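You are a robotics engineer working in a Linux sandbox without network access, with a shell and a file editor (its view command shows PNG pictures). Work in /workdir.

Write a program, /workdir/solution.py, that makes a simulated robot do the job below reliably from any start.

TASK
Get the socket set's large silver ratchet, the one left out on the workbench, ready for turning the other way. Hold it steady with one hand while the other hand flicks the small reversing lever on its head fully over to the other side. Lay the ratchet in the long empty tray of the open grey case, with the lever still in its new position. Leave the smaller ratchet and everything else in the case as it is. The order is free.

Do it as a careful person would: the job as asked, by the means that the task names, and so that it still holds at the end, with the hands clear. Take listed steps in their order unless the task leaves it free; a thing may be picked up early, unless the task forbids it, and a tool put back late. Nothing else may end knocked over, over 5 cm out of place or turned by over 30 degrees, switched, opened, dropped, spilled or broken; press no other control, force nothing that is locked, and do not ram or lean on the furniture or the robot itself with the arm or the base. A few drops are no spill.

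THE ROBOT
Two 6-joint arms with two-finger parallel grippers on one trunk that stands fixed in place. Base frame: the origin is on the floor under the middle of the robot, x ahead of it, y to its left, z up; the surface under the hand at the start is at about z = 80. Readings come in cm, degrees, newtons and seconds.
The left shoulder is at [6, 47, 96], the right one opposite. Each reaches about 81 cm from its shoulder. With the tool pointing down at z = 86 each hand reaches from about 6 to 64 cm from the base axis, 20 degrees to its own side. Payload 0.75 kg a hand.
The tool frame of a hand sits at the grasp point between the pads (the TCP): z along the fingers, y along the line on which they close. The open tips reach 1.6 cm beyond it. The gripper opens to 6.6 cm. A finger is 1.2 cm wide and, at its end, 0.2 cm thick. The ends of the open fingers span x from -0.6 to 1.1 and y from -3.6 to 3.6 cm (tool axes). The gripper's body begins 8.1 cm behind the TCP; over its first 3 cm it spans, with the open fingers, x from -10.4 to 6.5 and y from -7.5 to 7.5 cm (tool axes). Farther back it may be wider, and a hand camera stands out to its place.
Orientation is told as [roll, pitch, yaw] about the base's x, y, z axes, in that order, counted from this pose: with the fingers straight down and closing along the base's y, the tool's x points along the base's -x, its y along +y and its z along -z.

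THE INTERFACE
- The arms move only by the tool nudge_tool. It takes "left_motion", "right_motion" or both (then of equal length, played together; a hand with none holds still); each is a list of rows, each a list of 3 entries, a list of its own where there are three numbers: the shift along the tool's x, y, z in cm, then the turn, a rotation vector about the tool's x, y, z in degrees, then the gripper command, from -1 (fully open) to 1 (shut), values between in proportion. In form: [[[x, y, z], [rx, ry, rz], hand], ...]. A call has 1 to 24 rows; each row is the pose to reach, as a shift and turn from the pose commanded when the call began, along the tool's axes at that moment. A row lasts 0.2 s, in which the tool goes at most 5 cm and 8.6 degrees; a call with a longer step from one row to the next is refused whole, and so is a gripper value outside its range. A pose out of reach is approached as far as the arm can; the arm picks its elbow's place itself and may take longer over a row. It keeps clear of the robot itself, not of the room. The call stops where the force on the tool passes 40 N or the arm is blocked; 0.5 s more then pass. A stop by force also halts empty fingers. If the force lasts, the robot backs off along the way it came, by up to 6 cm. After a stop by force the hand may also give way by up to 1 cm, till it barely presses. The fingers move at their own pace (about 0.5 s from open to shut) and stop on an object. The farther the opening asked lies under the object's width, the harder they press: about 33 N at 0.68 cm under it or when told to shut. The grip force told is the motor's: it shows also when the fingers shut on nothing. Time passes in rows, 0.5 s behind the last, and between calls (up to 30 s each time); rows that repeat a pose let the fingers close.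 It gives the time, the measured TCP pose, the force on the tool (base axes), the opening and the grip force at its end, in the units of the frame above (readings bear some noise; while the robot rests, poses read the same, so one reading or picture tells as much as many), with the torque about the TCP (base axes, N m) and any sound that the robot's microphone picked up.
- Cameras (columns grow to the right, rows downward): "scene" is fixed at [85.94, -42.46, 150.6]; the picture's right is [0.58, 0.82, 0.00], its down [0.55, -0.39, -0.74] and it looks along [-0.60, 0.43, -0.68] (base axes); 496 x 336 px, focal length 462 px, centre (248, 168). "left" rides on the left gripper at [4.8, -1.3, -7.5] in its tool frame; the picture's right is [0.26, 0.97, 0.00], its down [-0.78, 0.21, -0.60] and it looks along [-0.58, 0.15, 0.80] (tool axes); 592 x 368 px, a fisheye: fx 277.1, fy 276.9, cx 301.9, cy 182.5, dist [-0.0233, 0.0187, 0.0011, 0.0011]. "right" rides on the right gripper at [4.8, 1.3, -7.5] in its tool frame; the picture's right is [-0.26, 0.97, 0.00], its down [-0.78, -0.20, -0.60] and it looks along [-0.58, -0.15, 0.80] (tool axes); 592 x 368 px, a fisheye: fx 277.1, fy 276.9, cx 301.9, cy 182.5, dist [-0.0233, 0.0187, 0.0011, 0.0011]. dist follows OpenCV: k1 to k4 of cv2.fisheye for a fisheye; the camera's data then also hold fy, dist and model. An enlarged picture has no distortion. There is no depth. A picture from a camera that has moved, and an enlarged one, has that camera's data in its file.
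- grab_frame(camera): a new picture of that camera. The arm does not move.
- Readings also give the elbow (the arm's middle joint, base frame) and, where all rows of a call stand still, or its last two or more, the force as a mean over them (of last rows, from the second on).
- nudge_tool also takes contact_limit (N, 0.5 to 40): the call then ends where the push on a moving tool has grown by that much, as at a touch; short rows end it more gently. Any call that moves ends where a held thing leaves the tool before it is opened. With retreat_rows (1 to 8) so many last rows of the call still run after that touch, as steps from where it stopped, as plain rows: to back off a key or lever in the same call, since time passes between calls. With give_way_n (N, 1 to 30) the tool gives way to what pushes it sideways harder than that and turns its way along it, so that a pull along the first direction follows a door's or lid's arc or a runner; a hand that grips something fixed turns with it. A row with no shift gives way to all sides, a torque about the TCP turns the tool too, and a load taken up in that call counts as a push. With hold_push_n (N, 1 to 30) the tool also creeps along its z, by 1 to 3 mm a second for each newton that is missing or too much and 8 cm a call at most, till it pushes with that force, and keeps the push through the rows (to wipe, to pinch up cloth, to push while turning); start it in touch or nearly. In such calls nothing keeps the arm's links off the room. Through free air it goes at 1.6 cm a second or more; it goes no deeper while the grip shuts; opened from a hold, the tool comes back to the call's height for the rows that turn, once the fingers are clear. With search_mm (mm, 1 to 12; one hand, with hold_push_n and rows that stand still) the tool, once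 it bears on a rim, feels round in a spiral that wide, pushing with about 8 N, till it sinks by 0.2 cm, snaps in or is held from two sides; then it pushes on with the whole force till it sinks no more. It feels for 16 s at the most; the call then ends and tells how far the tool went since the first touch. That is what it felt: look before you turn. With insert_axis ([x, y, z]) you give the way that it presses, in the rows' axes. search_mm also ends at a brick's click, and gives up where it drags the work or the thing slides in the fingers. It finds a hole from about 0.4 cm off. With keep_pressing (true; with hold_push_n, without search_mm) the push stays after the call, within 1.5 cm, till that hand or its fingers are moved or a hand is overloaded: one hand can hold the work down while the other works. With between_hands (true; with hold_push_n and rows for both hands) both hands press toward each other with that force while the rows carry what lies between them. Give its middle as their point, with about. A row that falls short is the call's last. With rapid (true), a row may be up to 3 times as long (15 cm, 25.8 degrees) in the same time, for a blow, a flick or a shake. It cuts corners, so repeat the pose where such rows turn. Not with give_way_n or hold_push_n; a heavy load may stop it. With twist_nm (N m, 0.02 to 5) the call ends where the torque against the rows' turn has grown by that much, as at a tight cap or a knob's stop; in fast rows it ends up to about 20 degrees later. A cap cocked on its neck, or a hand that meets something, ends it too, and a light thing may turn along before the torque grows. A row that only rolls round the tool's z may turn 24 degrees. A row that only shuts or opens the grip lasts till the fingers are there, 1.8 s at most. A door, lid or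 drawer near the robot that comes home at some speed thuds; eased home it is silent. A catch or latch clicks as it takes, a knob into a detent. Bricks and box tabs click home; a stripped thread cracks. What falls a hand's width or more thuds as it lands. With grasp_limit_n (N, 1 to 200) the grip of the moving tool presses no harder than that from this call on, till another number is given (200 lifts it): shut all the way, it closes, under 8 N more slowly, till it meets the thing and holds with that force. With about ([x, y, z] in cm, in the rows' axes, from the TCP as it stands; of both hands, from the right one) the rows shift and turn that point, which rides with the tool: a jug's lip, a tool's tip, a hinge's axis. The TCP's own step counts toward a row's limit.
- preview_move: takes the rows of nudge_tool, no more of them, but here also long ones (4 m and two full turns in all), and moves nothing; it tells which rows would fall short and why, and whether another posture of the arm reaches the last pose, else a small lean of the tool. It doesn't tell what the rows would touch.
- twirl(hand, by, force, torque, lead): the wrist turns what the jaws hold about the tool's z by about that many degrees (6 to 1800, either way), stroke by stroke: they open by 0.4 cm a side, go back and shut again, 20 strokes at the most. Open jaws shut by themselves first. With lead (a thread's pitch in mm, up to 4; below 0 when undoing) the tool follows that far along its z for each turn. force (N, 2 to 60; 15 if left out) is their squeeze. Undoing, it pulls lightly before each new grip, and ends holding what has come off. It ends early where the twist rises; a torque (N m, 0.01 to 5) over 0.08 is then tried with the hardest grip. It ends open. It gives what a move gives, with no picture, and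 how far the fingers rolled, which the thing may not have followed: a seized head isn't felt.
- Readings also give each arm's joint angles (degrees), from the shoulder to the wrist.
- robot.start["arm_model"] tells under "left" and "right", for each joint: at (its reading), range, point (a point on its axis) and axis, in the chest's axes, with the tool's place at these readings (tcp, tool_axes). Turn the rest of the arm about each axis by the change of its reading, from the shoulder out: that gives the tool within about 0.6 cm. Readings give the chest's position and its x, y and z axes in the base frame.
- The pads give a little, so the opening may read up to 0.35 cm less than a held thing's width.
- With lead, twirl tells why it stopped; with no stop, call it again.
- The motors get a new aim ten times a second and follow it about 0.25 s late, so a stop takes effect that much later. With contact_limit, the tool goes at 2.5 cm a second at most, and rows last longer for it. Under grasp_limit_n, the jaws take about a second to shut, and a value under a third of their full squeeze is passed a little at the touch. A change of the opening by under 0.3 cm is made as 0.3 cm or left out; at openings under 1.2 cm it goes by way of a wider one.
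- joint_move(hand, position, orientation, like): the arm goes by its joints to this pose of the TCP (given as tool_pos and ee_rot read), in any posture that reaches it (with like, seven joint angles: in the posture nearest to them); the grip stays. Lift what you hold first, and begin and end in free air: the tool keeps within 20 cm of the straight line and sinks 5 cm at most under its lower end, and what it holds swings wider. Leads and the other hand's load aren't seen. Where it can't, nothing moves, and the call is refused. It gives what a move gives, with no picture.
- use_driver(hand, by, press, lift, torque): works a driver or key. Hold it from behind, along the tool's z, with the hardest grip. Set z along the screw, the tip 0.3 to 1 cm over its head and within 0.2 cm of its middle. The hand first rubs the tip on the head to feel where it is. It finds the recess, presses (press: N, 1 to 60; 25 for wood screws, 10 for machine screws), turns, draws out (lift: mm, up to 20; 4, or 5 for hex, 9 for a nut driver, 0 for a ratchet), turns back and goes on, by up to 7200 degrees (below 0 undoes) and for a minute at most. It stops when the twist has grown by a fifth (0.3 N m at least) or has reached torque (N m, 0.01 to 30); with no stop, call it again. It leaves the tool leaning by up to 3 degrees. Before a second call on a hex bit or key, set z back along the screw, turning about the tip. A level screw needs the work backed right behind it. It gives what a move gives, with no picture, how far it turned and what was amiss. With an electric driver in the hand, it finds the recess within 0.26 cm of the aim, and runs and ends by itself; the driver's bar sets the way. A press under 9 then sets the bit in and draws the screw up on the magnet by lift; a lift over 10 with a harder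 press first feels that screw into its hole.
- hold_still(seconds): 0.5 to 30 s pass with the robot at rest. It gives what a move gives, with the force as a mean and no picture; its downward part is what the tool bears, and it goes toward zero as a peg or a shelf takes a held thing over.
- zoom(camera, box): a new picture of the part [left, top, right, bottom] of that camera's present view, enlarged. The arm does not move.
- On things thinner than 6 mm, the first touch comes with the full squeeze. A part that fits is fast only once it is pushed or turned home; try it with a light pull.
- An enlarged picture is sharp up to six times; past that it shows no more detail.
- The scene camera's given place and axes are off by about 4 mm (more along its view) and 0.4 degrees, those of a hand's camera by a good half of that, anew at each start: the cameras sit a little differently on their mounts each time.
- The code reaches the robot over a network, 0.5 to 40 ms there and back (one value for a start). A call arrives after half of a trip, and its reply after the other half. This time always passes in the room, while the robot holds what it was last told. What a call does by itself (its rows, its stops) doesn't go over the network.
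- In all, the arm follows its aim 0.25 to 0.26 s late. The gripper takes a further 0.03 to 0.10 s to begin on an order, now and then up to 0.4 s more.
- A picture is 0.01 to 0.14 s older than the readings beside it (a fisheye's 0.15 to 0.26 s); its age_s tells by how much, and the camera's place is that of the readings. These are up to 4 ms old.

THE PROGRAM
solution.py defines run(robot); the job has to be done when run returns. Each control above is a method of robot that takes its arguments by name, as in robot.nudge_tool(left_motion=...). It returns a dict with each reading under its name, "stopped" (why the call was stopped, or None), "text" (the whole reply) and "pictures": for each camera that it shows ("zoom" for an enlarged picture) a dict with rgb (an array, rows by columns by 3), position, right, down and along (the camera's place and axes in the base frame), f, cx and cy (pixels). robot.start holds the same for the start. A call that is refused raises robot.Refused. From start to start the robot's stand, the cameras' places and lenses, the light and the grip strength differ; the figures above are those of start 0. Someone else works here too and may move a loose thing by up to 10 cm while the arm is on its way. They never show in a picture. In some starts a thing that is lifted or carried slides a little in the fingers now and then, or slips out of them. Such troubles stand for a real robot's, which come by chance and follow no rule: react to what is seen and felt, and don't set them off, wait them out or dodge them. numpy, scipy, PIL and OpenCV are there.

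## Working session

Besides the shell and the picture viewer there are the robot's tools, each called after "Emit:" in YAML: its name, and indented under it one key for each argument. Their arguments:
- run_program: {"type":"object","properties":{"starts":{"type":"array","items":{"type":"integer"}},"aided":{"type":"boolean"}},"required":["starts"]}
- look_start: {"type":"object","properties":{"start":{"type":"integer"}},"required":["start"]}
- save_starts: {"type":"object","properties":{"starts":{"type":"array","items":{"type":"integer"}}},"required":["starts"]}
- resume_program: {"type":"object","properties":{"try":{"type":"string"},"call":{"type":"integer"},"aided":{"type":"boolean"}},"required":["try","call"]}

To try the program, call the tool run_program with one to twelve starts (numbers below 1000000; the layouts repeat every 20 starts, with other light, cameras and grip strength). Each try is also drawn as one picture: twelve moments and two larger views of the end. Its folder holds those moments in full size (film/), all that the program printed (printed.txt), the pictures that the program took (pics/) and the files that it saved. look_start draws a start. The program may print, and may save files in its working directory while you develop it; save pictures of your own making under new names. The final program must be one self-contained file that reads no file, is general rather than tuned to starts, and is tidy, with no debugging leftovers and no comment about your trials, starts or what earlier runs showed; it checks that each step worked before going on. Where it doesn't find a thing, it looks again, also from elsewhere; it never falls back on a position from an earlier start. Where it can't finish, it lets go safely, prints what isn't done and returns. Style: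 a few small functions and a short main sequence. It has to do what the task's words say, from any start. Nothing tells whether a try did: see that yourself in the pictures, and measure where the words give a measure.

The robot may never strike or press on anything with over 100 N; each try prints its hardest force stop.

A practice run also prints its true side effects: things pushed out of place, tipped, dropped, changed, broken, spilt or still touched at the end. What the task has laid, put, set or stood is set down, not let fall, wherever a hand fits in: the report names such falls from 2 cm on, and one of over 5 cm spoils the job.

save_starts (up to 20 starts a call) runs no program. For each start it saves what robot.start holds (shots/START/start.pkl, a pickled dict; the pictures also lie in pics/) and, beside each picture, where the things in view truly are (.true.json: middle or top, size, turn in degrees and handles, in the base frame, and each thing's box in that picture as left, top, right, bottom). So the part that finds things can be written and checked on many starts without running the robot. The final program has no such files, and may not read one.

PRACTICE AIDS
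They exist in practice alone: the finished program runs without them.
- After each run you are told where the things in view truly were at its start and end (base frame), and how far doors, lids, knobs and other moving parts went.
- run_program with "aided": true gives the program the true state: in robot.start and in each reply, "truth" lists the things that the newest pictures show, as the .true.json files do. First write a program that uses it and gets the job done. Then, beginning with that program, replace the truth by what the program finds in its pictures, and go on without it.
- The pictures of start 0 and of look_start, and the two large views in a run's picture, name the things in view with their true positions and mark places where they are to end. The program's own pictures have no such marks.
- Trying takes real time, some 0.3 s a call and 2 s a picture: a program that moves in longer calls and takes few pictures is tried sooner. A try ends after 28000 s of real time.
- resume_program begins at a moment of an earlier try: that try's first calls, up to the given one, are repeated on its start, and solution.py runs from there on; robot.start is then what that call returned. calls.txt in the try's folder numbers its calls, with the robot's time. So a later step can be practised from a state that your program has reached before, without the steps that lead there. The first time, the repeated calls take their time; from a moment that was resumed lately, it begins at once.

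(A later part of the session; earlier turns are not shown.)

View /workdir/runs/020_start4/film.png

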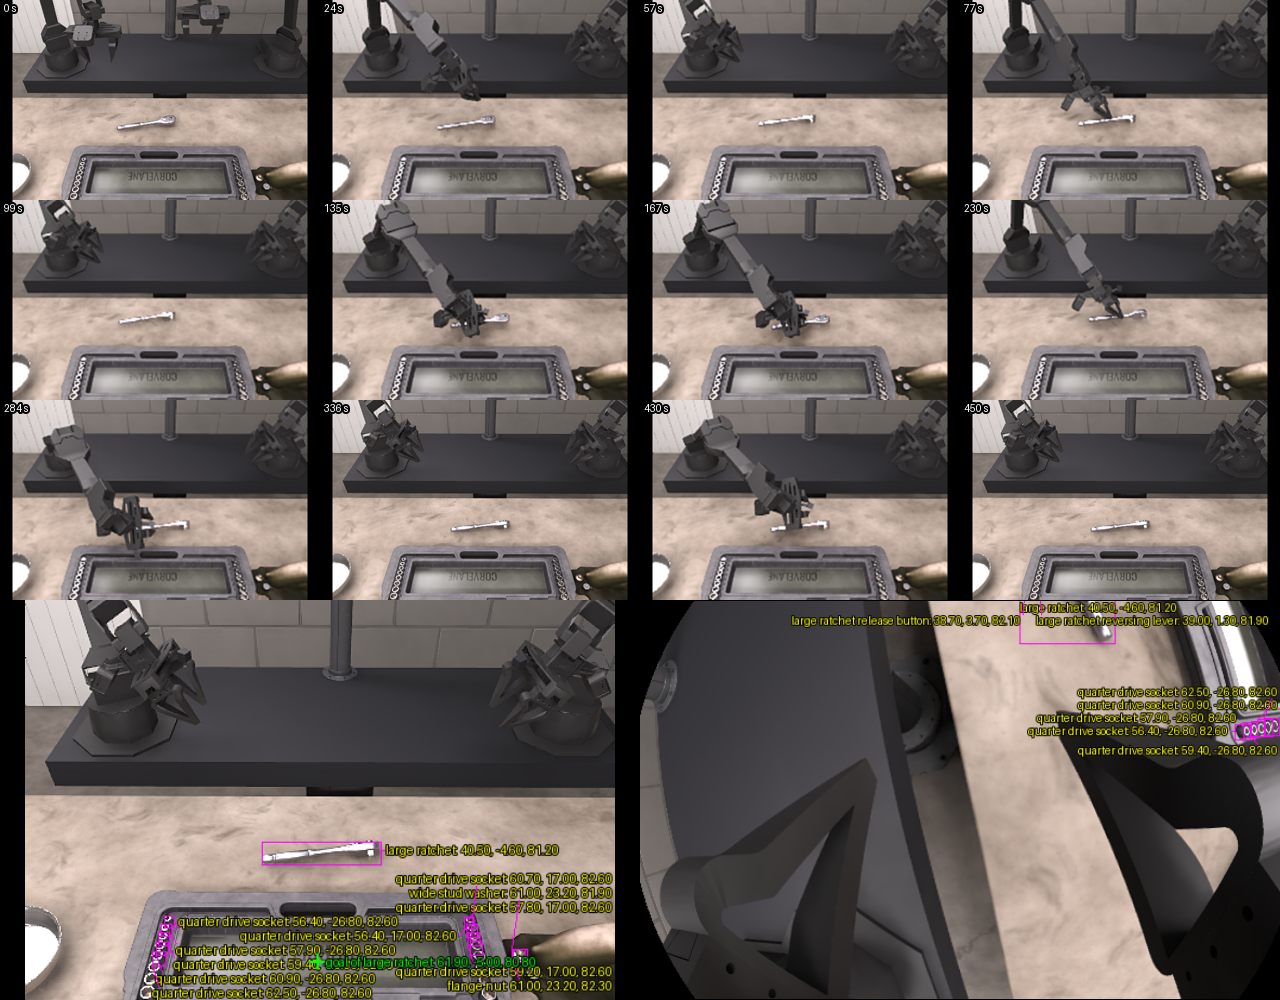

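```bash
cd /workdir; ls; ls dev; ls runs | tail -30; cat dev/main.py
```

```text
dev
pics
runs
shots
solution.py
start0
summ.py
a1.py
a2.py
a3.py
a4.py
a5.py
arm.py
c2.py
cal.py
data.py
dbg.py
e1.py
e2.py
e3.py
e5.py
ed.py
exp1.py
exp2.py
grasps.py
h1.py
h2.py
h3.py
k1.py
k2.py
k3.py
kin.py
levers.pkl
lib0.py
main.py
main_v1.py
main_v2.py
main_v3.py
main_v4.py
main_v5.py
main_v6.py
mont.py
ov.py
probe.py
rect.py
rf.py
show.py
t1.py
t2.py
va.py
vis.py
zf.py
zz.py
014_start21
014_start22
014_start26
014_start3
014_start7
015_start13
016_start13
016_start14
017_start10
017_start12
017_start13
017_start14
017_start15
017_start16
017_start17
017_start18
017_start22
017_start26
018_start18
018_start19
018_start22
018_start26
018_start27
018_start30
018_start41
018_start7
019_start4
019_start6
020_start4
020_start6
"""Reverse the large ratchet and lay it in the long tray of the socket set's case.

One hand holds the ratchet by its neck on the bench. The other sets a fingertip beside the reversing lever and
sweeps it over by closing its gripper. Things are found by matching their outlines to the edges in the pictures.
Lengths are in cm, angles in degrees.
"""
from contextlib import suppress

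import cv2
import numpy as np
from scipy.spatial.transform import Rotation

X, Y, Z = np.eye(3)
BENCH = 80.0
ATTEMPTS = 8

# The ratchet's frame: origin at the lever's pivot, x toward the handle, z out of the head's top.
HALF_WIDTHS = [(-2.15, 1.73), (-0.9, 1.66), (0.3, 1.52), (0.85, 1.29), (1.65, 0.88), (2.45, 0.59), (3.2, 0.51),
               (5.0, 0.51), (7.0, 0.51), (8.2, 0.76), (15.7, 0.76)]
MIDDLE = np.array([6.3, 0.0, -0.7])
HOLD_AT, CARRY_AT = 6.6, 5.1  # on the neck: clear of the other hand, and at the point of balance
MIDDLE_HEIGHT, SLOPE = 1.3, 3.3  # as it lies on its square drive and its handle's end
LEVER_THROW = 24

# The tray's frame: origin in the middle of its opening, x along it to the right, y toward the case's hinge.
RIM_HEIGHT, TRAY_DEPTH, CASE_FRONT, CASE_SIDE = 3.9, 3.1, -10.7, 25.5

# The hands.
OPEN, SWEEP_FROM, SWEEP_TO = 6.6, 5.4, 2.2
PAD = np.array([0.15, 0.0, 0.75])  # where the neck lies between the fingers
SKID = 0.015  # of a rolled hand's fingertip as it meets the bench, for each degree of roll
CLEARANCE, TRAY_SHIFT = 2.0, 5.5
LEAN = 30  # away from each other, so that both hands fit
WRIST_LENGTH, EASY_REACH, FULL_REACH = 20.0, 57.8, 59.7


class Trouble(Exception):
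    """A step did not work."""


def require(condition, trouble):
    if not condition:
        raise Trouble(trouble)


# ---------------------------------------------------------------- geometry

def turn(axis, degrees):
    return Rotation.from_rotvec(np.multiply(axis, degrees), degrees=True).as_matrix()


def rotation_vector(matrix):
    return Rotation.from_matrix(matrix).as_rotvec(degrees=True)


class Frame:
    """A place and its axes; `@` takes points or frames from inside it to the outside."""

    def __init__(self, pos, axes=np.eye(3)):
        self.pos, self.axes = np.array(pos, float), axes
        self.yaw = np.degrees(np.arctan2(axes[1, 0], axes[0, 0]))

    def __matmul__(self, other):
        if isinstance(other, Frame):
            return Frame(self @ other.pos, self.axes @ other.axes)
        return self.pos + np.asarray(other) @ self.axes.T

    def __add__(self, shift):
        return Frame(self.pos + shift, self.axes)

    def inverse(self):
        return Frame(-self.pos @ self.axes, self.axes.T)

    def at_height(self, z):
        return self + (z - self.pos[2]) * Z


def lying(middle, yaw):
    """The frame of a ratchet that lies lever up."""
    return Frame(middle, turn(Z, yaw) @ turn(Y, SLOPE)) @ Frame(-MIDDLE)


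def hand_at(point, yaw, roll=0, tool_point=(0, 0, 0)):
    """The pose that has `tool_point` at `point`, with the wrist leaning toward `yaw` and rolled about that line."""
    return Frame(point, turn(Z, yaw) @ turn(X, roll) @ turn(Y, LEAN + 180)) @ Frame(tool_point).inverse()


# ---------------------------------------------------------------- outlines

def arc(x, radius, z, first=0, last=360):
    angles = np.radians(np.linspace(first, last, 25))
    return np.c_[x + radius * np.cos(angles), radius * np.sin(angles), np.full(25, z)]


def box(x0, x1, y0, y1):
    return [(x0, y0, 0), (x1, y0, 0), (x1, y1, 0), (x0, y1, 0), (x0, y0, 0)]


def mirrored(line):
    return [np.array(line), np.array(line) * [1, -1, 1]]


def finger_lines(width):
    tip = [(0.92, 0.9, 0.1), (0.65, 0.17, 1.6), (0.65, 0, 1.6), (-0.35, 0, 1.6), (-0.54, 0, 0.1)]
    return mirrored(tip + Y * width / 2)


FLANK = np.array([(x, y, np.interp(x, [0.5, 3.0], [-0.4, -0.7])) for x, y in HALF_WIDTHS])
NOSE = [arc(-2.15, 1.73, -0.4, 90, 270), arc(-2.15, 0.57, 0.05)]
RATCHET = mirrored(FLANK) + NOSE + [arc(15.7, 0.76, -0.7, -90, 90)]
HEAD = mirrored(FLANK[:8]) + NOSE + [arc(0, 0.5, 0, 70, 290)]
AROUND_RATCHET = mirrored([(-4.8, 0, 0), (-3.9, 2.3, 0), (0.5, 2.5, 0), (3.5, 1.5, 0), (17.4, 1.6, 0), (17.4, 0, 0)])
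AROUND_HEAD = mirrored([(-4.6, 0, 0), (-3.9, 1.6, 0), (-2.2, 2.3, 0), (0.5, 2.1, 0), (3.5, 1.1, 0)])
SLOT = np.vstack([arc(4.25, 1.35, 0, -90, 90), arc(-4.25, 1.35, 0, 90, 270), [(4.25, -1.35, 0)]]) - 7.3 * Y
CASE = [box(-19.1, 19.1, -5, 5), SLOT, [(-23, CASE_FRONT, 0), (23, CASE_FRONT, 0)],
        *([(side, 5, 0), (side, -8.5, 0)] for side in (-CASE_SIDE, CASE_SIDE))]
PLAIN_IN_CASE = [box(-15, -11, -1, 2), box(10, 14, -1, 2), [(-22, -9.6, 0), (22, -9.6, 0)]]


def dotted(lines, spacing):
    """Evenly spaced points on polylines, and the lines' directions there."""
    points, tangents = [], []
    for line in map(np.asarray, lines):
        steps = np.diff(line, axis=0)
        ends = np.r_[0, np.cumsum(np.linalg.norm(steps, axis=1))]
        at = np.arange(spacing / 2, ends[-1], spacing)
        k = np.searchsorted(ends, at) - 1
        tangents.append(steps[k] / np.diff(ends)[k, None])
        points.append(line[k] + tangents[-1] * (at - ends[k])[:, None])
    return np.vstack(points), np.vstack(tangents)


# ---------------------------------------------------------------- seeing

def project(pic, points):
    """The pixels of points; NaN where the picture does not show them."""
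    rays = (points - pic["position"]) @ np.array([pic["right"], pic["down"], pic["along"]]).T
    aside = np.hypot(rays[..., 0], rays[..., 1]) + 1e-9
    angle = np.arctan2(aside, rays[..., 2])
    radius = angle * np.polyval([*pic["dist"][::-1], 1], angle**2) if pic.get("model") == "fisheye" else np.tan(angle)
    pixels = rays[..., :2] * (radius / aside)[..., None] * [pic["f"], pic.get("fy", pic["f"])] + [pic["cx"], pic["cy"]]
    shown = (angle < 1.0) & (pixels > 1).all(-1) & (pixels < np.array(pic["rgb"].shape[1::-1]) - 1).all(-1)
    return np.where(shown[..., None], pixels, np.nan)


def colours(pic, grid):
    """Log brightness, blueness and greenness at a grid of points."""
    r, g, b = cv2.split(np.log(cv2.GaussianBlur(pic["rgb"].astype(np.float32), (0, 0), 0.8) + 30))
    pixels = project(pic, grid).astype(np.float32) - 0.5
    values = cv2.remap(cv2.merge([(r + g + b) / 3, 2 * (b - r), 2 * g - r - b]), np.nan_to_num(pixels), None, 1)
    return np.where(np.isnan(pixels[..., :1]), np.float32("nan"), values)


def edges(image):
    """Cosine and sine of twice the edges' direction, and their strength, all limited to 1."""
    gx, gy = (np.nan_to_num(cv2.Sobel(image, cv2.CV_32F, *order, scale=0.125)) for order in ((1, 0), (0, 1)))
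    xx, yy, xy = (gx * gx).sum(2), (gy * gy).sum(2), (gx * gy).sum(2)
    return [cv2.GaussianBlur(part / (xx + yy + 0.04**2), (0, 0), 0.8) for part in (yy - xx, -2 * xy, xx + yy)]


def search(pic, lines, plain, centre, span, yaws, cell, allowed=lambda places: True):
    """Score, place and yaw of the level pose with the most edges on `lines` and the fewest on `plain`."""
    (points, tangents), (blanks, _) = dotted(lines, cell / 2), dotted(plain, cell / 2)
    margin = int(np.linalg.norm(np.vstack([points, blanks]), axis=1).max() / cell) + 2
    ticks = cell * np.arange(-int(span / cell) - margin, int(span / cell) + margin + 1)
    grid = centre + ticks[None, :, None] * X + ticks[:, None, None] * Y
    size, inner = (cv2.getOptimalDFTSize(len(ticks)),) * 2, (slice(margin, len(ticks) - margin),) * 2
    spectra = [np.fft.rfft2(part, size) for part in edges(colours(pic, grid))]
    mask, found = allowed(grid[inner]), []
    for yaw in yaws:
        twice = 2 * (np.arctan2(tangents[:, 1], tangents[:, 0]) + np.radians(yaw))
        total = 0
        for spectrum, dots, weight in zip(spectra, (points, points, blanks), (np.cos(twice), np.sin(twice), -0.6)):
            kernel = np.zeros(size, np.float32)
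            columns, rows, _ = np.rint(turn(Z, yaw) @ dots.T / cell).astype(int)
            np.add.at(kernel, (rows, columns), weight / len(dots))
            total = total + spectrum * np.fft.rfft2(kernel).conj()
        scores = np.fft.irfft2(total, size)[inner] * mask
        found.append((scores.max(), grid[inner].reshape(-1, 3)[scores.argmax()], yaw))
    return max(found, key=lambda match: match[0])


def fit(pic, lines, guess, doubt, first, last):
    """Pull an outline onto the edges within `first`, in the end `last` cm of it.

    `doubt` is how far the guess may be off along and about its own axes. Gives the frame and the share of the
    outline in view that lies on an edge.
    """
    points, tangents = dotted(lines, last / 2)
    offsets, prior, change, frame = np.linspace(-1, 1, 41), np.diag(np.power(doubt, -2.0)), np.zeros(6), guess
    for width in np.geomspace(first, last, 10):
        dots = frame @ points
        normals = np.cross(tangents @ frame.axes.T, dots - pic["position"])
        normals /= np.linalg.norm(normals, axis=1, keepdims=True)
        profiles = colours(pic, dots[:, None] + normals[:, None] * width * offsets[:, None])
        slopes = np.nan_to_num((np.gradient(profiles, width * offsets, axis=1) ** 2).sum(2))
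        votes = (slopes / (slopes + (0.15 / last) ** 2)) ** 2 * np.exp(-2 * offsets**2)
        misses = width * (votes @ offsets) / (votes.sum(1) + 1e-6)
        effects = np.c_[normals @ guess.axes, np.radians(np.cross(points, normals @ frame.axes))]
        weighted = effects.T * votes.max(1) * 25 / last**2 / len(points)
        change += np.linalg.solve(weighted @ effects + prior, weighted @ misses - prior @ change)
        frame = guess @ Frame(change[:3], turn(change[3:], 1))
    shown = ~np.isnan(profiles).any((1, 2))
    return frame, np.mean(votes.max(1)[shown] > 0.1) if shown.mean() > 0.3 else 0.0


def search_ratchet(pic, centre, span, yaws, cell, allowed=lambda places: True):
    lines, plain = ([line - MIDDLE for line in group] for group in (RATCHET, AROUND_RATCHET))
    score, middle, yaw = search(pic, lines, plain, centre, span, yaws, cell, allowed)
    return lying(middle, yaw), score


def lever_angle(pic, ratchet):
    """The direction of the lever's long edges: the one along which a strip from the pivot is most sharply striped."""
    bar = np.linspace(-0.1, 1.15, 24)[:, None, None] * X + np.linspace(-0.35, 0.35, 29)[None, :, None] * Y + 0.2 * Z
    angles = np.arange(-36, 37, 2)
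    strips = colours(pic, np.vstack([ratchet @ (bar @ turn(Z, angle).T) for angle in angles]))[..., 0]
    sharpness = np.linalg.norm(np.diff(strips.reshape(len(angles), *bar.shape[:2]).mean(1), 2), axis=1)
    require(sharpness.max() > 3 * np.median(sharpness), "the lever cannot be made out")
    return angles[sharpness.argmax()]


# ---------------------------------------------------------------- moving

class Arm:
    """One arm.

    Its joints rest short of their command by a friction lag, which is learned and commanded on top. Its hand is
    truly turned by `skew` from how it reads; `tool`, all goals and all pictures are in the true axes.
    """

    JOINTS = [0, 1, 3, 4, 5, 6]
    USUAL_LAG = np.array([0.15, 0.8, 0.5, 0.15, 0.35, 0.2])

    def __init__(self, robot, side):
        self.robot, self.side, self.sign = robot, side, 1 if side == "left" else -1
        model, chest = robot.start["arm_model"][side], np.array(robot.start["chest position"])
        self.home, self.hinges = np.array(model["at"])[self.JOINTS], np.array(model["axis"])[self.JOINTS]
        self.pivots = np.array(model["point"])[self.JOINTS] + chest
        self.home_tool = Frame(model["tcp"] + chest, Rotation.from_matrix(np.array(model["tool_axes"]).T).as_matrix())
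        self.skew = Frame([0, 0, 0])
        self.read(robot.start)
        self.command, self.opening = self.joints, OPEN
        self.lag_down, self.lag_up = -self.USUAL_LAG, self.USUAL_LAG

    def read(self, reply):
        axes = Rotation.from_euler("xyz", reply[self.side + "_ee_rot"], degrees=True).as_matrix() @ turn(Y, 180)
        self.reading = Frame(reply[self.side + "_tool_pos"], axes)
        self.joints = self.solve(self.reading, np.array(reply[self.side + "_joint angles"])[self.JOINTS])
        self.width, self.squeeze = reply[self.side + "_gripper_width"], reply[self.side + "_gripper_force"]

    @property
    def tool(self):
        return self.reading @ self.skew

    def align(self, seen, true_axes):
        """Learn the skew from a frame just seen whose true axes are known; gives that frame as it truly lies."""
        in_hand = self.tool.inverse() @ seen
        self.skew = Frame([0, 0, 0], self.reading.axes.T @ true_axes @ in_hand.axes.T)
        return self.tool @ in_hand

    def forward(self, joints):
        """The tool's frame at these joint angles, and its motion for a degree of each joint."""
        link, pivots, hinges = Frame([0, 0, 0]), [], []
        for pivot, hinge, angle in zip(self.pivots, self.hinges, joints - self.home):
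            pivots.append(link @ pivot)
            hinges.append(link.axes @ hinge)
            link = link @ Frame(pivot, turn(hinge, angle)) @ Frame(-pivot)
        tool = link @ self.home_tool
        return tool, np.c_[np.radians(np.cross(hinges, tool.pos - pivots)), hinges].T

    def solve(self, goal, joints):
        for _ in range(25):
            tool, jacobian = self.forward(joints)
            miss = np.r_[goal.pos - tool.pos, rotation_vector(goal.axes @ tool.axes.T)]
            if np.abs(miss).max() < 1e-3:
                break
            step = np.linalg.solve(jacobian.T @ jacobian + 1e-5 * np.eye(6), jacobian.T @ miss)
            joints = joints + step * 10 / max(10, np.abs(step).max())
        return joints

    def reach(self, goal):
        return np.linalg.norm(goal @ self.skew.inverse() @ (-WRIST_LENGTH * Z) - self.pivots[1])

    def reachable(self, goal):
        """The goal, with the tool leaning outward as far as the arm's length calls for."""
        for _ in range(60):
            if self.reach(goal) <= FULL_REACH:
                return goal
            axis = np.cross(goal.axes @ Z, goal.pos - self.pivots[1])
            goal = Frame(goal.pos, turn(axis / np.linalg.norm(axis), 0.5) @ goal.axes)
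        raise Trouble(f"the {self.side} arm does not reach far enough")

    def send(self, commands, **options):
< truncated lines 379-408 >
...hable(goal)
        for _ in range(4):
            self.glide(goal, step)
            require(self.opening > 0 or self.holds(), "the ratchet has slipped out of the hand")
            miss = np.linalg.norm(self.tool.pos - goal.pos)
            if miss < within and np.linalg.norm(rotation_vector(goal.axes @ self.tool.axes.T)) < 5:
                return
        require(miss < 1.2, f"the {self.side} hand does not get to its place")

    def touch_down(self, lowest, firmness=0.22, step=-0.15 * Z):
        """Sink in small steps; True once the hand falls behind them because it bears on something."""
        behind = 0.0
        while behind < firmness and self.tool.pos[2] > lowest:
            height = self.tool.pos[2]
            self.glide(self.tool + step, step=1.0)
            behind = max(0.0, behind - 0.7 * step[2] - (height - self.tool.pos[2]))
        return behind >= firmness

    def relax(self):
        """Stop pushing: put each joint's command in the middle of its friction band."""
        self.send([self.joints + (self.lag_up + self.lag_down) / 2] * 2)

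    def fingers(self, opening, command=None):
        self.opening = opening
        return self.send([self.command if command is None else command] * 3)

    def holds(self):
        return self.opening == 0 and 0.6 < self.width < 1.8

    def back_off(self, distance):
        self.move(self.tool @ Frame(-distance * Z), 1.0, within=1.0)

    def park(self):
        if self.tool.pos[2] < BENCH + 10:
            self.move(self.tool.at_height(BENCH + 12), within=2.0)
        self.move(hand_at([26, 26 * self.sign, BENCH + 20], 90 * self.sign), within=2.0)

    def picture(self, around=None, radius=130):
        """A picture from the hand's camera, enlarged around a point if one is given."""
        if around is None:
            pic = self.robot.grab_frame(camera=self.side)["pictures"][self.side]
        else:
            lens = self.robot.start["pictures"][self.side]
            centre = project(lens, self.home_tool @ (self.tool.inverse() @ around))
            require(np.isfinite(centre).all(), "the ratchet is out of the camera's view")
            centre = np.clip(centre, radius, np.array(lens["rgb"].shape[1::-1]) - radius)
            corners = [int(value) for value in (*(centre - radius), *(centre + radius))]
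            pic = self.robot.zoom(camera=self.side, box=corners)["pictures"]["zoom"]
        truly = self.tool @ self.reading.inverse()
        axes = {name: truly.axes @ pic[name] for name in ("right", "down", "along")}
        return {**pic, **axes, "position": truly @ pic["position"]}


# ---------------------------------------------------------------- finding

def spot_tray(pic):
    score, place, yaw = search(pic, CASE, PLAIN_IN_CASE, [55, 0, BENCH + RIM_HEIGHT], 35, range(-150, -29, 2), 0.3)
    require(score > 0.3, "the case's tray is not in view")
    return fit(pic, CASE, Frame(place, turn(Z, yaw)), [1, 1, 0.1, 0.1, 0.1, 2], 0.8, 0.4)[0]


def see_tray(arm, tray):
    """The tray's frame as the hand sees it from above; as the tray is level, this also shows the hand's skew."""
    arm.move(hand_at(tray @ [6, -4, 10], tray.yaw, 20), within=2.0)
    pic = arm.picture()
    score, place, yaw = search(pic, CASE, PLAIN_IN_CASE, tray.pos, 4, tray.yaw + np.arange(-9, 10, 1.5), 0.2)
    seen, share = fit(pic, CASE, Frame(place, turn(Z, yaw)), [2, 2, 2, 4, 4, 4], 1.4, 0.2)
    require(score > 0.08 and share > 0.75, "the tray cannot be made out from above")
    return arm.align(seen, turn(Z, tray.yaw))


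def see_ratchet(arm, ratchet, span, swing, least=0.22):
    """The ratchet's frame from a new picture of the hand's camera."""
    pic = arm.picture()
    ratchet, score = search_ratchet(pic, ratchet @ MIDDLE, span, ratchet.yaw + np.arange(-swing, swing + 1, 3), 0.12)
    ratchet, share = fit(pic, RATCHET, ratchet, [0.5, 0.5, 0.4, 0.5, 2, 3], 0.6, 0.15)
    require(score > least and share > 0.55, "the ratchet is not where it was seen")
    return ratchet


def look_down(arm, ratchet, roll):
    arm.move(holding(ratchet, CARRY_AT - 2, roll, 14), within=2.0)
    return see_ratchet(arm, ratchet, 12, 45, 0.3)


def find_ratchet(arm, tray, pic):
    """Match the ratchet on the bench, in the tray and on the case's rim, and confirm it from above."""
    for height, length, near, far in ((-RIM_HEIGHT, 28, -34, -11.5), (-TRAY_DEPTH, 10, -4, 4), (0, 20, -11, 5)):
        def allowed(places):
            along, across, _ = np.moveaxis(tray.inverse() @ places, -1, 0)
            return (np.abs(along) < length) & (near < across) & (across < far)

        centre = tray @ [0, (near + far) / 2, height + MIDDLE_HEIGHT]
        ratchet, score = search_ratchet(pic, centre, length, range(-160, 1, 4), 0.25, allowed)
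        if score > 0.22:
            with suppress(Trouble):
                return look_down(arm, ratchet, least_roll(arm, ratchet))
    raise Trouble("the ratchet is not in view")


def views(robot, arm):
    """Pictures of the bench: from the scene camera, then from the hand at several places."""
    yield robot.grab_frame(camera="scene")["pictures"]["scene"]
    for y in (-14, 0, -28):
        arm.move(hand_at([42, y, BENCH + 24], -90), within=2.0)
        yield arm.picture()


def survey(robot, arm):
    tray = None
    for pic in views(robot, arm):
        with suppress(Trouble):
            tray = tray or see_tray(arm, spot_tray(pic))
            return tray, find_ratchet(arm, tray, pic)
    raise Trouble(f"the {'ratchet' if tray else 'tray'} is nowhere to be seen")


# ---------------------------------------------------------------- holding and carrying

def holding(ratchet, along, roll, above=0.0):
    """The hand's pose for a grip on the neck, or some way above that."""
    return hand_at(ratchet @ [along, 0, MIDDLE[2]], ratchet.yaw, roll, PAD + above * turn(Y, -LEAN) @ Z)


def least_roll(arm, *places):
    """How far the hand has to roll toward the robot to reach the ratchet at all these places."""
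    for roll in range(0, 25, 3):
        if all(arm.reach(holding(place, CARRY_AT, roll, 2)) < EASY_REACH for place in places):
            break
    return roll


def see_held(arm, ratchet):
    require(arm.holds(), "the ratchet is not in the hand")
    return see_ratchet(arm, ratchet, 2.5, 6, 0.15)


def grasp(arm, ratchet, along, roll):
    for height in (9, 4):
        arm.move(holding(ratchet, along, roll, height), 1.2)
        expected, ratchet = ratchet, see_ratchet(arm, ratchet, 12, 30)
        require(np.linalg.norm(ratchet @ MIDDLE - expected @ MIDDLE) < 2.5, "the ratchet has been moved")
    aim = ratchet @ Frame(-SKID * roll * Y)
    low, high = holding(aim, along, roll, -0.9), holding(aim, along, roll, 0.9 + abs(roll) / 50)
    arm.fingers(3.0)
    arm.move(high, 0.6, within=0.35)
    arm.fingers(2.0)
    require(arm.touch_down(low.pos[2], step=(low.pos - high.pos) / 12), "the fingers did not reach the bench")
    arm.relax()
    arm.fingers(0)
    arm.relax()
    return see_held(arm, ratchet)


def release(arm):
    arm.fingers(2.2)
    arm.back_off(4)
    arm.fingers(3.5)
    arm.back_off(3)
    arm.fingers(OPEN)


def transfer(arm, ratchet, goal, barrier, rolls):
    """Pick the ratchet up, carry it low over anything up to the height `barrier`, and lay it down at `goal`.

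    `rolls` are the hand's roll as it picks up and as it lays down.
    """
    ratchet = grasp(arm, ratchet, CARRY_AT, rolls[0])
    grip = ratchet.inverse() @ arm.tool
    for place, roll in zip((ratchet, goal), rolls):
        above = (barrier + MIDDLE_HEIGHT + CLEARANCE - (place @ MIDDLE)[2]) / np.cos(np.radians(roll))
        arm.move(holding(place, CARRY_AT, roll, above), 1.2, within=0.5)
        grip = see_held(arm, arm.tool @ grip.inverse()).inverse() @ arm.tool
    arm.move(holding(goal, CARRY_AT, roll, 1.0 + abs(roll) / 50), 0.6, within=0.4)
    require(arm.touch_down(holding(goal, CARRY_AT, roll).pos[2] - 2.5, 0.35), "the ratchet did not come to rest")
    require(arm.holds(), "the ratchet slipped out of the hand")
    arm.relax()
    release(arm)
    return look_down(arm, goal, least_roll(arm, goal))


def let_go(arm):
    """Set down what the hand may hold, open it and take it out of the way."""
    if arm.holds():
        arm.touch_down(BENCH, 0.6, -0.3 * Z)
        arm.relax()
    with suppress(Trouble):
        if arm.opening < 2.2:
            release(arm)
        arm.park()
    arm.fingers(OPEN)


# ---------------------------------------------------------------- the lever

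def flicking(spot, fingertip=1.6 * Z):
    """The flicking hand's pose with a fingertip at the frame `spot`, closing along its y."""
    return hand_at(spot.pos, spot.yaw + 180, 0, fingertip)


def beside_lever(side):
    """Where on the head a fingertip lands, turned so that it will meet the outer end of a lever at this side."""
    return Frame([0.68, 0.92 * side, 0.2], turn(Z, 10 * side))


def work_place(flicker, ratchet, tray):
    """The nearest place on the bench where the flicking hand has reach and room."""
    x, y, _ = tray.inverse() @ (ratchet @ MIDDLE)
    for shift in range(0, 40, 2):
        place = lying(tray @ [x - shift, min(y, CASE_FRONT - 10), MIDDLE_HEIGHT - RIM_HEIGHT], tray.yaw + 10)
        if all(flicker.reach(flicking(place @ beside_lever(side)) + 5 * Z) < EASY_REACH - 1.5 for side in (-1, 1)):
            break
    return place


def see_head(pic, ratchet):
    """The ratchet's frame from an enlarged picture of its head."""
    yaws = ratchet.yaw + np.arange(-12, 13, 4)
    matches = [search(pic, HEAD, AROUND_HEAD, ratchet.pos + (rise - 0.3) * Z, 4, yaws, 0.07) for rise in range(-2, 3)]
    score, place, yaw = max(matches, key=lambda match: match[0])
    guess = Frame(place + 0.3 * Z, lying(place, yaw).axes)
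    ratchet, share = fit(pic, HEAD, guess, [0.5, 0.5, 1.5, 0.5, 2, 4], 0.4, 0.15)
    require(score > 0.3 and share > 0.85, "the ratchet's head cannot be made out")
    return ratchet


def see_fingertip(arm, pic, side):
    """The low corner of one fingertip in the tool's frame, as the hand's camera sees it."""
    fingers, share = fit(pic, finger_lines(arm.width), arm.tool, [0.4, 0.4, 0.4, 0.1, 0.1, 0.1], 0.6, 0.1)
    require(share > 0.65, "the fingertips cannot be made out")
    return arm.tool.inverse() @ (fingers @ [-0.35, -side * arm.width / 2, 1.6])


def look_at_head(arm, ratchet):
    pic = arm.picture(arm.tool @ (2.5 * Z))
    return see_head(pic, ratchet), pic


def land_fingertip(arm, ratchet, spot, fingertip):
    """Lower a fingertip onto the head at `spot`; gives the ratchet's frame, and whether the tip sits there."""
    for height in (3.0, 1.4, 0.6):
        arm.glide(flicking(ratchet @ spot, fingertip) + height * Z, 0.6)
        ratchet, _ = look_at_head(arm, ratchet)
    landed = arm.touch_down(flicking(ratchet @ spot, fingertip).pos[2] - 0.7, 0.25)
    ratchet, pic = look_at_head(arm, ratchet)
    tip, eye = (ratchet @ spot).inverse() @ [arm.tool @ fingertip, pic["position"]]
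    on_head = tip + (tip - eye) * tip[2] / (eye[2] - tip[2])
    return ratchet, landed and abs(tip[2]) < 0.8 and np.abs(on_head).max() < 0.38


def sweep(arm, way):
    """Draw the fingertip along `way` until the lever clicks: by closing the gripper, then by moving the hand."""
    start, joints, command = arm.reading, arm.joints, arm.command
    for stroke in np.arange(0.4, 3.8, 0.3):
        opening = max(SWEEP_TO, SWEEP_FROM - 1.4 * stroke)
        aim = arm.solve(start + (stroke - (SWEEP_FROM - opening) / 2) * way, joints)
        reply = arm.fingers(opening, command + (aim - joints) + (aim - arm.joints))
        if "click" in str(reply.get("heard")) or reply["stopped"] or arm.squeeze > 10:
            break
    arm.relax()
    arm.fingers(arm.width + 1.0)


def look_at_lever(arm, ratchet):
    """The ratchet's frame, the lever's angle and the picture, from above the head."""
    arm.fingers(SWEEP_FROM)
    arm.move(flicking(ratchet) + 5 * Z)
    ratchet, pic = look_at_head(arm, ratchet)
    return ratchet, lever_angle(pic, ratchet), pic


def reverse_lever(holder, flicker, ratchet, lever):
    held = grasp(holder, ratchet, HOLD_AT, 0)
    ratchet, angle, pic = look_at_lever(flicker, held)
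    side = lever.setdefault("found at", np.sign(angle))
    spot, fingertip, sweeps = beside_lever(side), see_fingertip(flicker, pic, side), 0
    while not is_over(angle, side):
        sweeps += 1
        require(sweeps <= 5, "the lever did not go over")
        require(holder.holds(), "the ratchet is not in the hand")
        ratchet, landed = land_fingertip(flicker, ratchet, spot, fingertip)
        if landed:
            sweep(flicker, (ratchet @ spot).axes @ (-side * Y))
        flicker.move(flicker.tool + 3 * Z, 1.0, within=1.0)
        ratchet, angle, _ = look_at_lever(flicker, ratchet)
    lever["over"] = True
    flicker.park()
    release(holder)
    return held


def is_over(angle, side):
    return -side * angle >= LEVER_THROW - 6


# ---------------------------------------------------------------- the job

def lay_in_tray(arm, ratchet, tray, lever):
    tray = see_tray(arm, tray)
    goal = lying(tray @ [TRAY_SHIFT, 0, MIDDLE_HEIGHT - TRAY_DEPTH], tray.yaw)
    roll = least_roll(arm, ratchet, goal)
    ratchet = transfer(arm, look_down(arm, ratchet, roll), goal, tray.pos[2], (roll, roll))
    ends = tray.inverse() @ (ratchet @ [(-3.9, 0, 0), (16.4, 0, 0)])
    require((np.abs(ends[:, :2]) < [19, 4.5]).all() and (ends[:, 2] < 0.5).all(), "the ratchet is not in the tray")
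    pic = arm.picture(ratchet.pos, 60)
    try:
        lever["over"] = is_over(lever_angle(pic, see_head(pic, ratchet)), lever["found at"])
    except Trouble:
        print("The lever was seen to be over before the carry, but is out of sight as the ratchet lies now.")
    require(lever["over"], "the lever has not stayed over")


def do_job(robot, holder, flicker, lever):
    tray, ratchet = survey(robot, holder)
    if not lever.get("over"):
        place = work_place(flicker, ratchet, tray)
        if np.linalg.norm(place.pos - ratchet.pos) > 3 or abs(place.yaw - ratchet.yaw) > 12:
            ratchet = transfer(holder, ratchet, place, BENCH if ratchet.pos[2] < BENCH + 2.8 else tray.pos[2], [least_roll(holder, ratchet, place)] * 2)
        ratchet = reverse_lever(holder, flicker, ratchet, lever)
    lay_in_tray(holder, ratchet, tray, lever)


def run(robot):
    holder, flicker, lever = Arm(robot, "right"), Arm(robot, "left"), {}
    for _ in range(ATTEMPTS):
        try:
            let_go(flicker)
            let_go(holder)
            do_job(robot, holder, flicker, lever)
            print("Done: the lever is reversed and the ratchet lies in the tray.")
            break
        except (Trouble, robot.Refused) as trouble:
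            print("A step failed:", trouble)
    else:
        print("Not done:", "laying the ratchet in the tray." if lever.get("over") else "the lever and the tray.")
    for arm in (flicker, holder):
        with suppress(robot.Refused):
            let_go(arm)
```

```bash
cd /workdir/dev; cat dbg.py; echo ------; cat zf.py; echo ------; cat ed.py; echo -----; cat exp2.py; echo ----; cat zz.py
```

```text
import pickle as _pickle
np.set_printoptions(precision=2, suppress=True, linewidth=200)
_notes = []


def _note(*a):
    _notes.append(f"{len(_log):3d} " + " ".join(str(x) for x in a))


class _Logged:
    def __init__(self, robot):
        self._robot, self.start, self.Refused, self.seen = robot, robot.start, robot.Refused, {}

    def __getattr__(self, name):
        def call(**kw):
            r = getattr(self._robot, name)(**kw)
            keep = dict(r); keep["args"] = kw
            _log.append((f"{len(_log)}{kw.get('camera', '')}" + ("z" if name == "zoom" else ""), keep))
            for t in r.get("truth") or []:
                s = None
                if t["name"] == "large ratchet": s = f"TRUE ratchet {t['centre']} {t['yaw']} {t['tilt']} {t['foot_top_z']}"
                if t["name"] == "socket set case": s = f"TRUE case {t['centre']} {t['yaw']}"
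                if t["name"] == "large ratchet reversing lever": s = f"TRUE lever {t['pivot']} {t['axis']} {t['now']}"
                if s and self.seen.get(t["name"]) != s and name != "nudge_tool":
                    self.seen[t["name"]] = s; _note(s)
            extra = [(k, v) for k, v in r.items() if k in ("heard",) or "reach" in k or "clear" in k or "short" in k]
            if r["stopped"] or extra: _note("!!", r["stopped"], extra)
            return r
        return call


def _fmt(v):
    if isinstance(v, Frame): return f"<{v.pos} yaw {v.yaw:.1f} n {v.axes[:2, 2]}>"
    if isinstance(v, tuple): return " ".join(_fmt(x) for x in v)
    if isinstance(v, dict): return ""
    if isinstance(v, (float, np.floating)): return f"{v:.2f}"
    return str(v)


def _wrap(name):
    f = globals()[name]
    def g(*a, **k):
        try:
            r = f(*a, **k)
        except Trouble as e:
            _note(name, "TROUBLE", e); raise
        extra = ""
        if name == "see_head" and "tip" in _state: extra = f"tip at {(r @ beside_lever(-1)).inverse() @ (_state['arm'].tool @ _state['tip'])}"
        if name == "see_fingertip": _state["tip"] = r; _state["arm"] = a[0]
        if name == "see_tray": extra = f"skew {rotation_vector(a[0].skew.axes)}"
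        if name == "fit": _log.append((f"fit", {"fit": (a[1], r[0].pos, r[0].axes), "cam": {k: v for k, v in a[0].items() if k in ("position", "right", "down", "along")}, "of": next(t for t, x in _log[::-1] if any(p["rgb"] is a[0]["rgb"] for p in x.get("pictures", {}).values()))})); _fits.append(_log.pop())
        if name != "search" or a[1] is CASE or (a[1] is HEAD and r[0] > 0.4): _note(name, _fmt(r) if name != "see_head" else "", extra)
        return r
    globals()[name] = g


_state, _log, _fits = {}, [], []
for _n in "fit search search_ratchet spot_tray see_tray least_roll lever_angle see_head see_fingertip land_fingertip grasp work_place transfer reverse_lever release let_go".split():
    if _n in globals(): _wrap(_n)
_move, _fingers, _touch = Arm.glide, Arm.fingers, Arm.touch_down


def _m(self, goal, *a, **k):
    _move(self, goal, *a, **k)
    _note("   ", self.side, "at", self.tool.pos, "miss", self.tool.pos - goal.pos, "lag", self.command - self.joints, "F", _log[-1][1][self.side + "_wrist_force"], "w", self.width)


def _f(self, w, *a, **k):
    r = _fingers(self, w, *a, **k)
    _note("   ", self.side, "fingers", round(w, 2), self.width, r[self.side + "_gripper_force"], self.tool.pos, r[self.side + "_wrist_force"])
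    return r


def _t(self, *a, **k):
    r = _touch(self, *a, **k)
    _note("touch", self.side, r, self.tool.pos, "lowest", _fmt(a[0]))
    return r


Arm.glide, Arm.fingers, Arm.touch_down = _m, _f, _t
_run = run


def run(robot):
    _log.append(("start", robot.start))
    try:
        _run(_Logged(robot))
    finally:
        _pickle.dump(_log, open("log.pkl", "wb"))
        _pickle.dump(_fits, open("fits.pkl", "wb"))
        open("notes.txt", "w").write("\n".join(_notes) + "\n")
------
"""zf.py run:idx,idx ... -> overlay of logged fits on zoom pictures"""
import sys
from ov import *
def load(run):
    L=dict(pickle.load(open(f'/workdir/runs/{run}/log.pkl','rb')))
    F=pickle.load(open(f'/workdir/runs/{run}/fits.pkl','rb'))
    for _,f in F:
        for p in L[f['of']]['pictures'].values():
            if 'cam' in f: p.setdefault('raw',{k:p[k] for k in f['cam']}); p.update(f['cam'])
    return L,F
if __name__=='__main__':
    ims=[];lab=[]
    for arg in sys.argv[3:]:
        run,_,sel=arg.partition(':')
        L,F=load(run)
        tags=[t for t in L if t.endswith('z')]
        tags=[tags[int(i)] for i in sel.split(',')] if sel else tags
        for t in tags:
            pic=L[t]['pictures']['zoom']
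            sets=[(f['fit'][0],Frame(f['fit'][1],f['fit'][2]),(0,255,0)) for _,f in F if f['of']==t]
            ims.append(draw(pic,sets,1)); lab.append(run[4:]+' '+t)
    mont(ims,int(sys.argv[1]),int(sys.argv[2]),labels=lab,rgb=True)
------
import re
class Ed:
    def __init__(s,f='main.py'): s.f=f; s.s=open(f).read()
    def rep(s,a,b,n=1):
        assert s.s.count(a)>=1,a
        if n==1: assert s.s.count(a)==1,a
        s.s=s.s.replace(a,b)
    def fun(s,name,new):
        m=re.search(r'^def '+name+r'\(.*?(?=^\n\n(?:def |class |# ---)|\Z)',s.s,re.S|re.M)
        assert m,name
        s.s=s.s[:m.start()]+(new.strip('\n')+'\n' if new else '')+s.s[m.end()+(0 if new else 2):]
    def save(s): open(s.f,'w').write(s.s)
-----

def _run(robot):
    holder, flicker = Arm(robot, "right"), Arm(robot, "left")
    let_go(flicker); let_go(holder)
    tray, ratchet = survey(robot, holder)
    def shot(tag):
        holder.picture(ratchet.pos, 60)
        t = next(t for t in _log[-1][1]["truth"] if t["name"] == "large ratchet")
        l = [t for t in _log[-1][1]["truth"] if t["name"] == "large ratchet reversing lever"]
        print(tag, t["centre"], t["yaw"], t["tilt"], l and (l[0]["axis"], l[0]["now"]))
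    shot("start")
    place = lying(tray @ [0, CASE_FRONT - 12, MIDDLE_HEIGHT - RIM_HEIGHT], tray.yaw + 10)
    for rolls in [(-23, 23), (23, -23), (23, -23), (-23, 23), (-23, 23), (-38, 38), (-38, 38), (-38, 38), (-38, 38), (-38, 38)]:
        try:
            ratchet = transfer(holder, ratchet, place, BENCH, rolls)
        except (Trouble, robot.Refused) as e:
            print("trouble", e); let_go(holder); tray, ratchet = survey(robot, holder)
        shot(rolls)
    let_go(holder)
----
"""zz.py cols w run:tag,tag -> zoom pictures by call number with fits"""
from zf import *
ims=[];lab=[]
for arg in sys.argv[3:]:
    run,_,sel=arg.partition(':')
    L,F=load(run)
    for n in sel.split(','):
        t=next(t for t in L if t.rstrip('leftrighzscn')==n and L[t].get('pictures'))
        pic=list(L[t]['pictures'].values())[0]
        sets=[(f['fit'][0],Frame(f['fit'][1],f['fit'][2]),(0,255,0)) for _,f in F if f['of']==t]
        ims.append(draw(pic,sets,1 if t.endswith('z') else 2)); lab.append(run[4:]+' '+t)
mont(ims,int(sys.argv[1]),int(sys.argv[2]),labels=lab,rgb=True)
```

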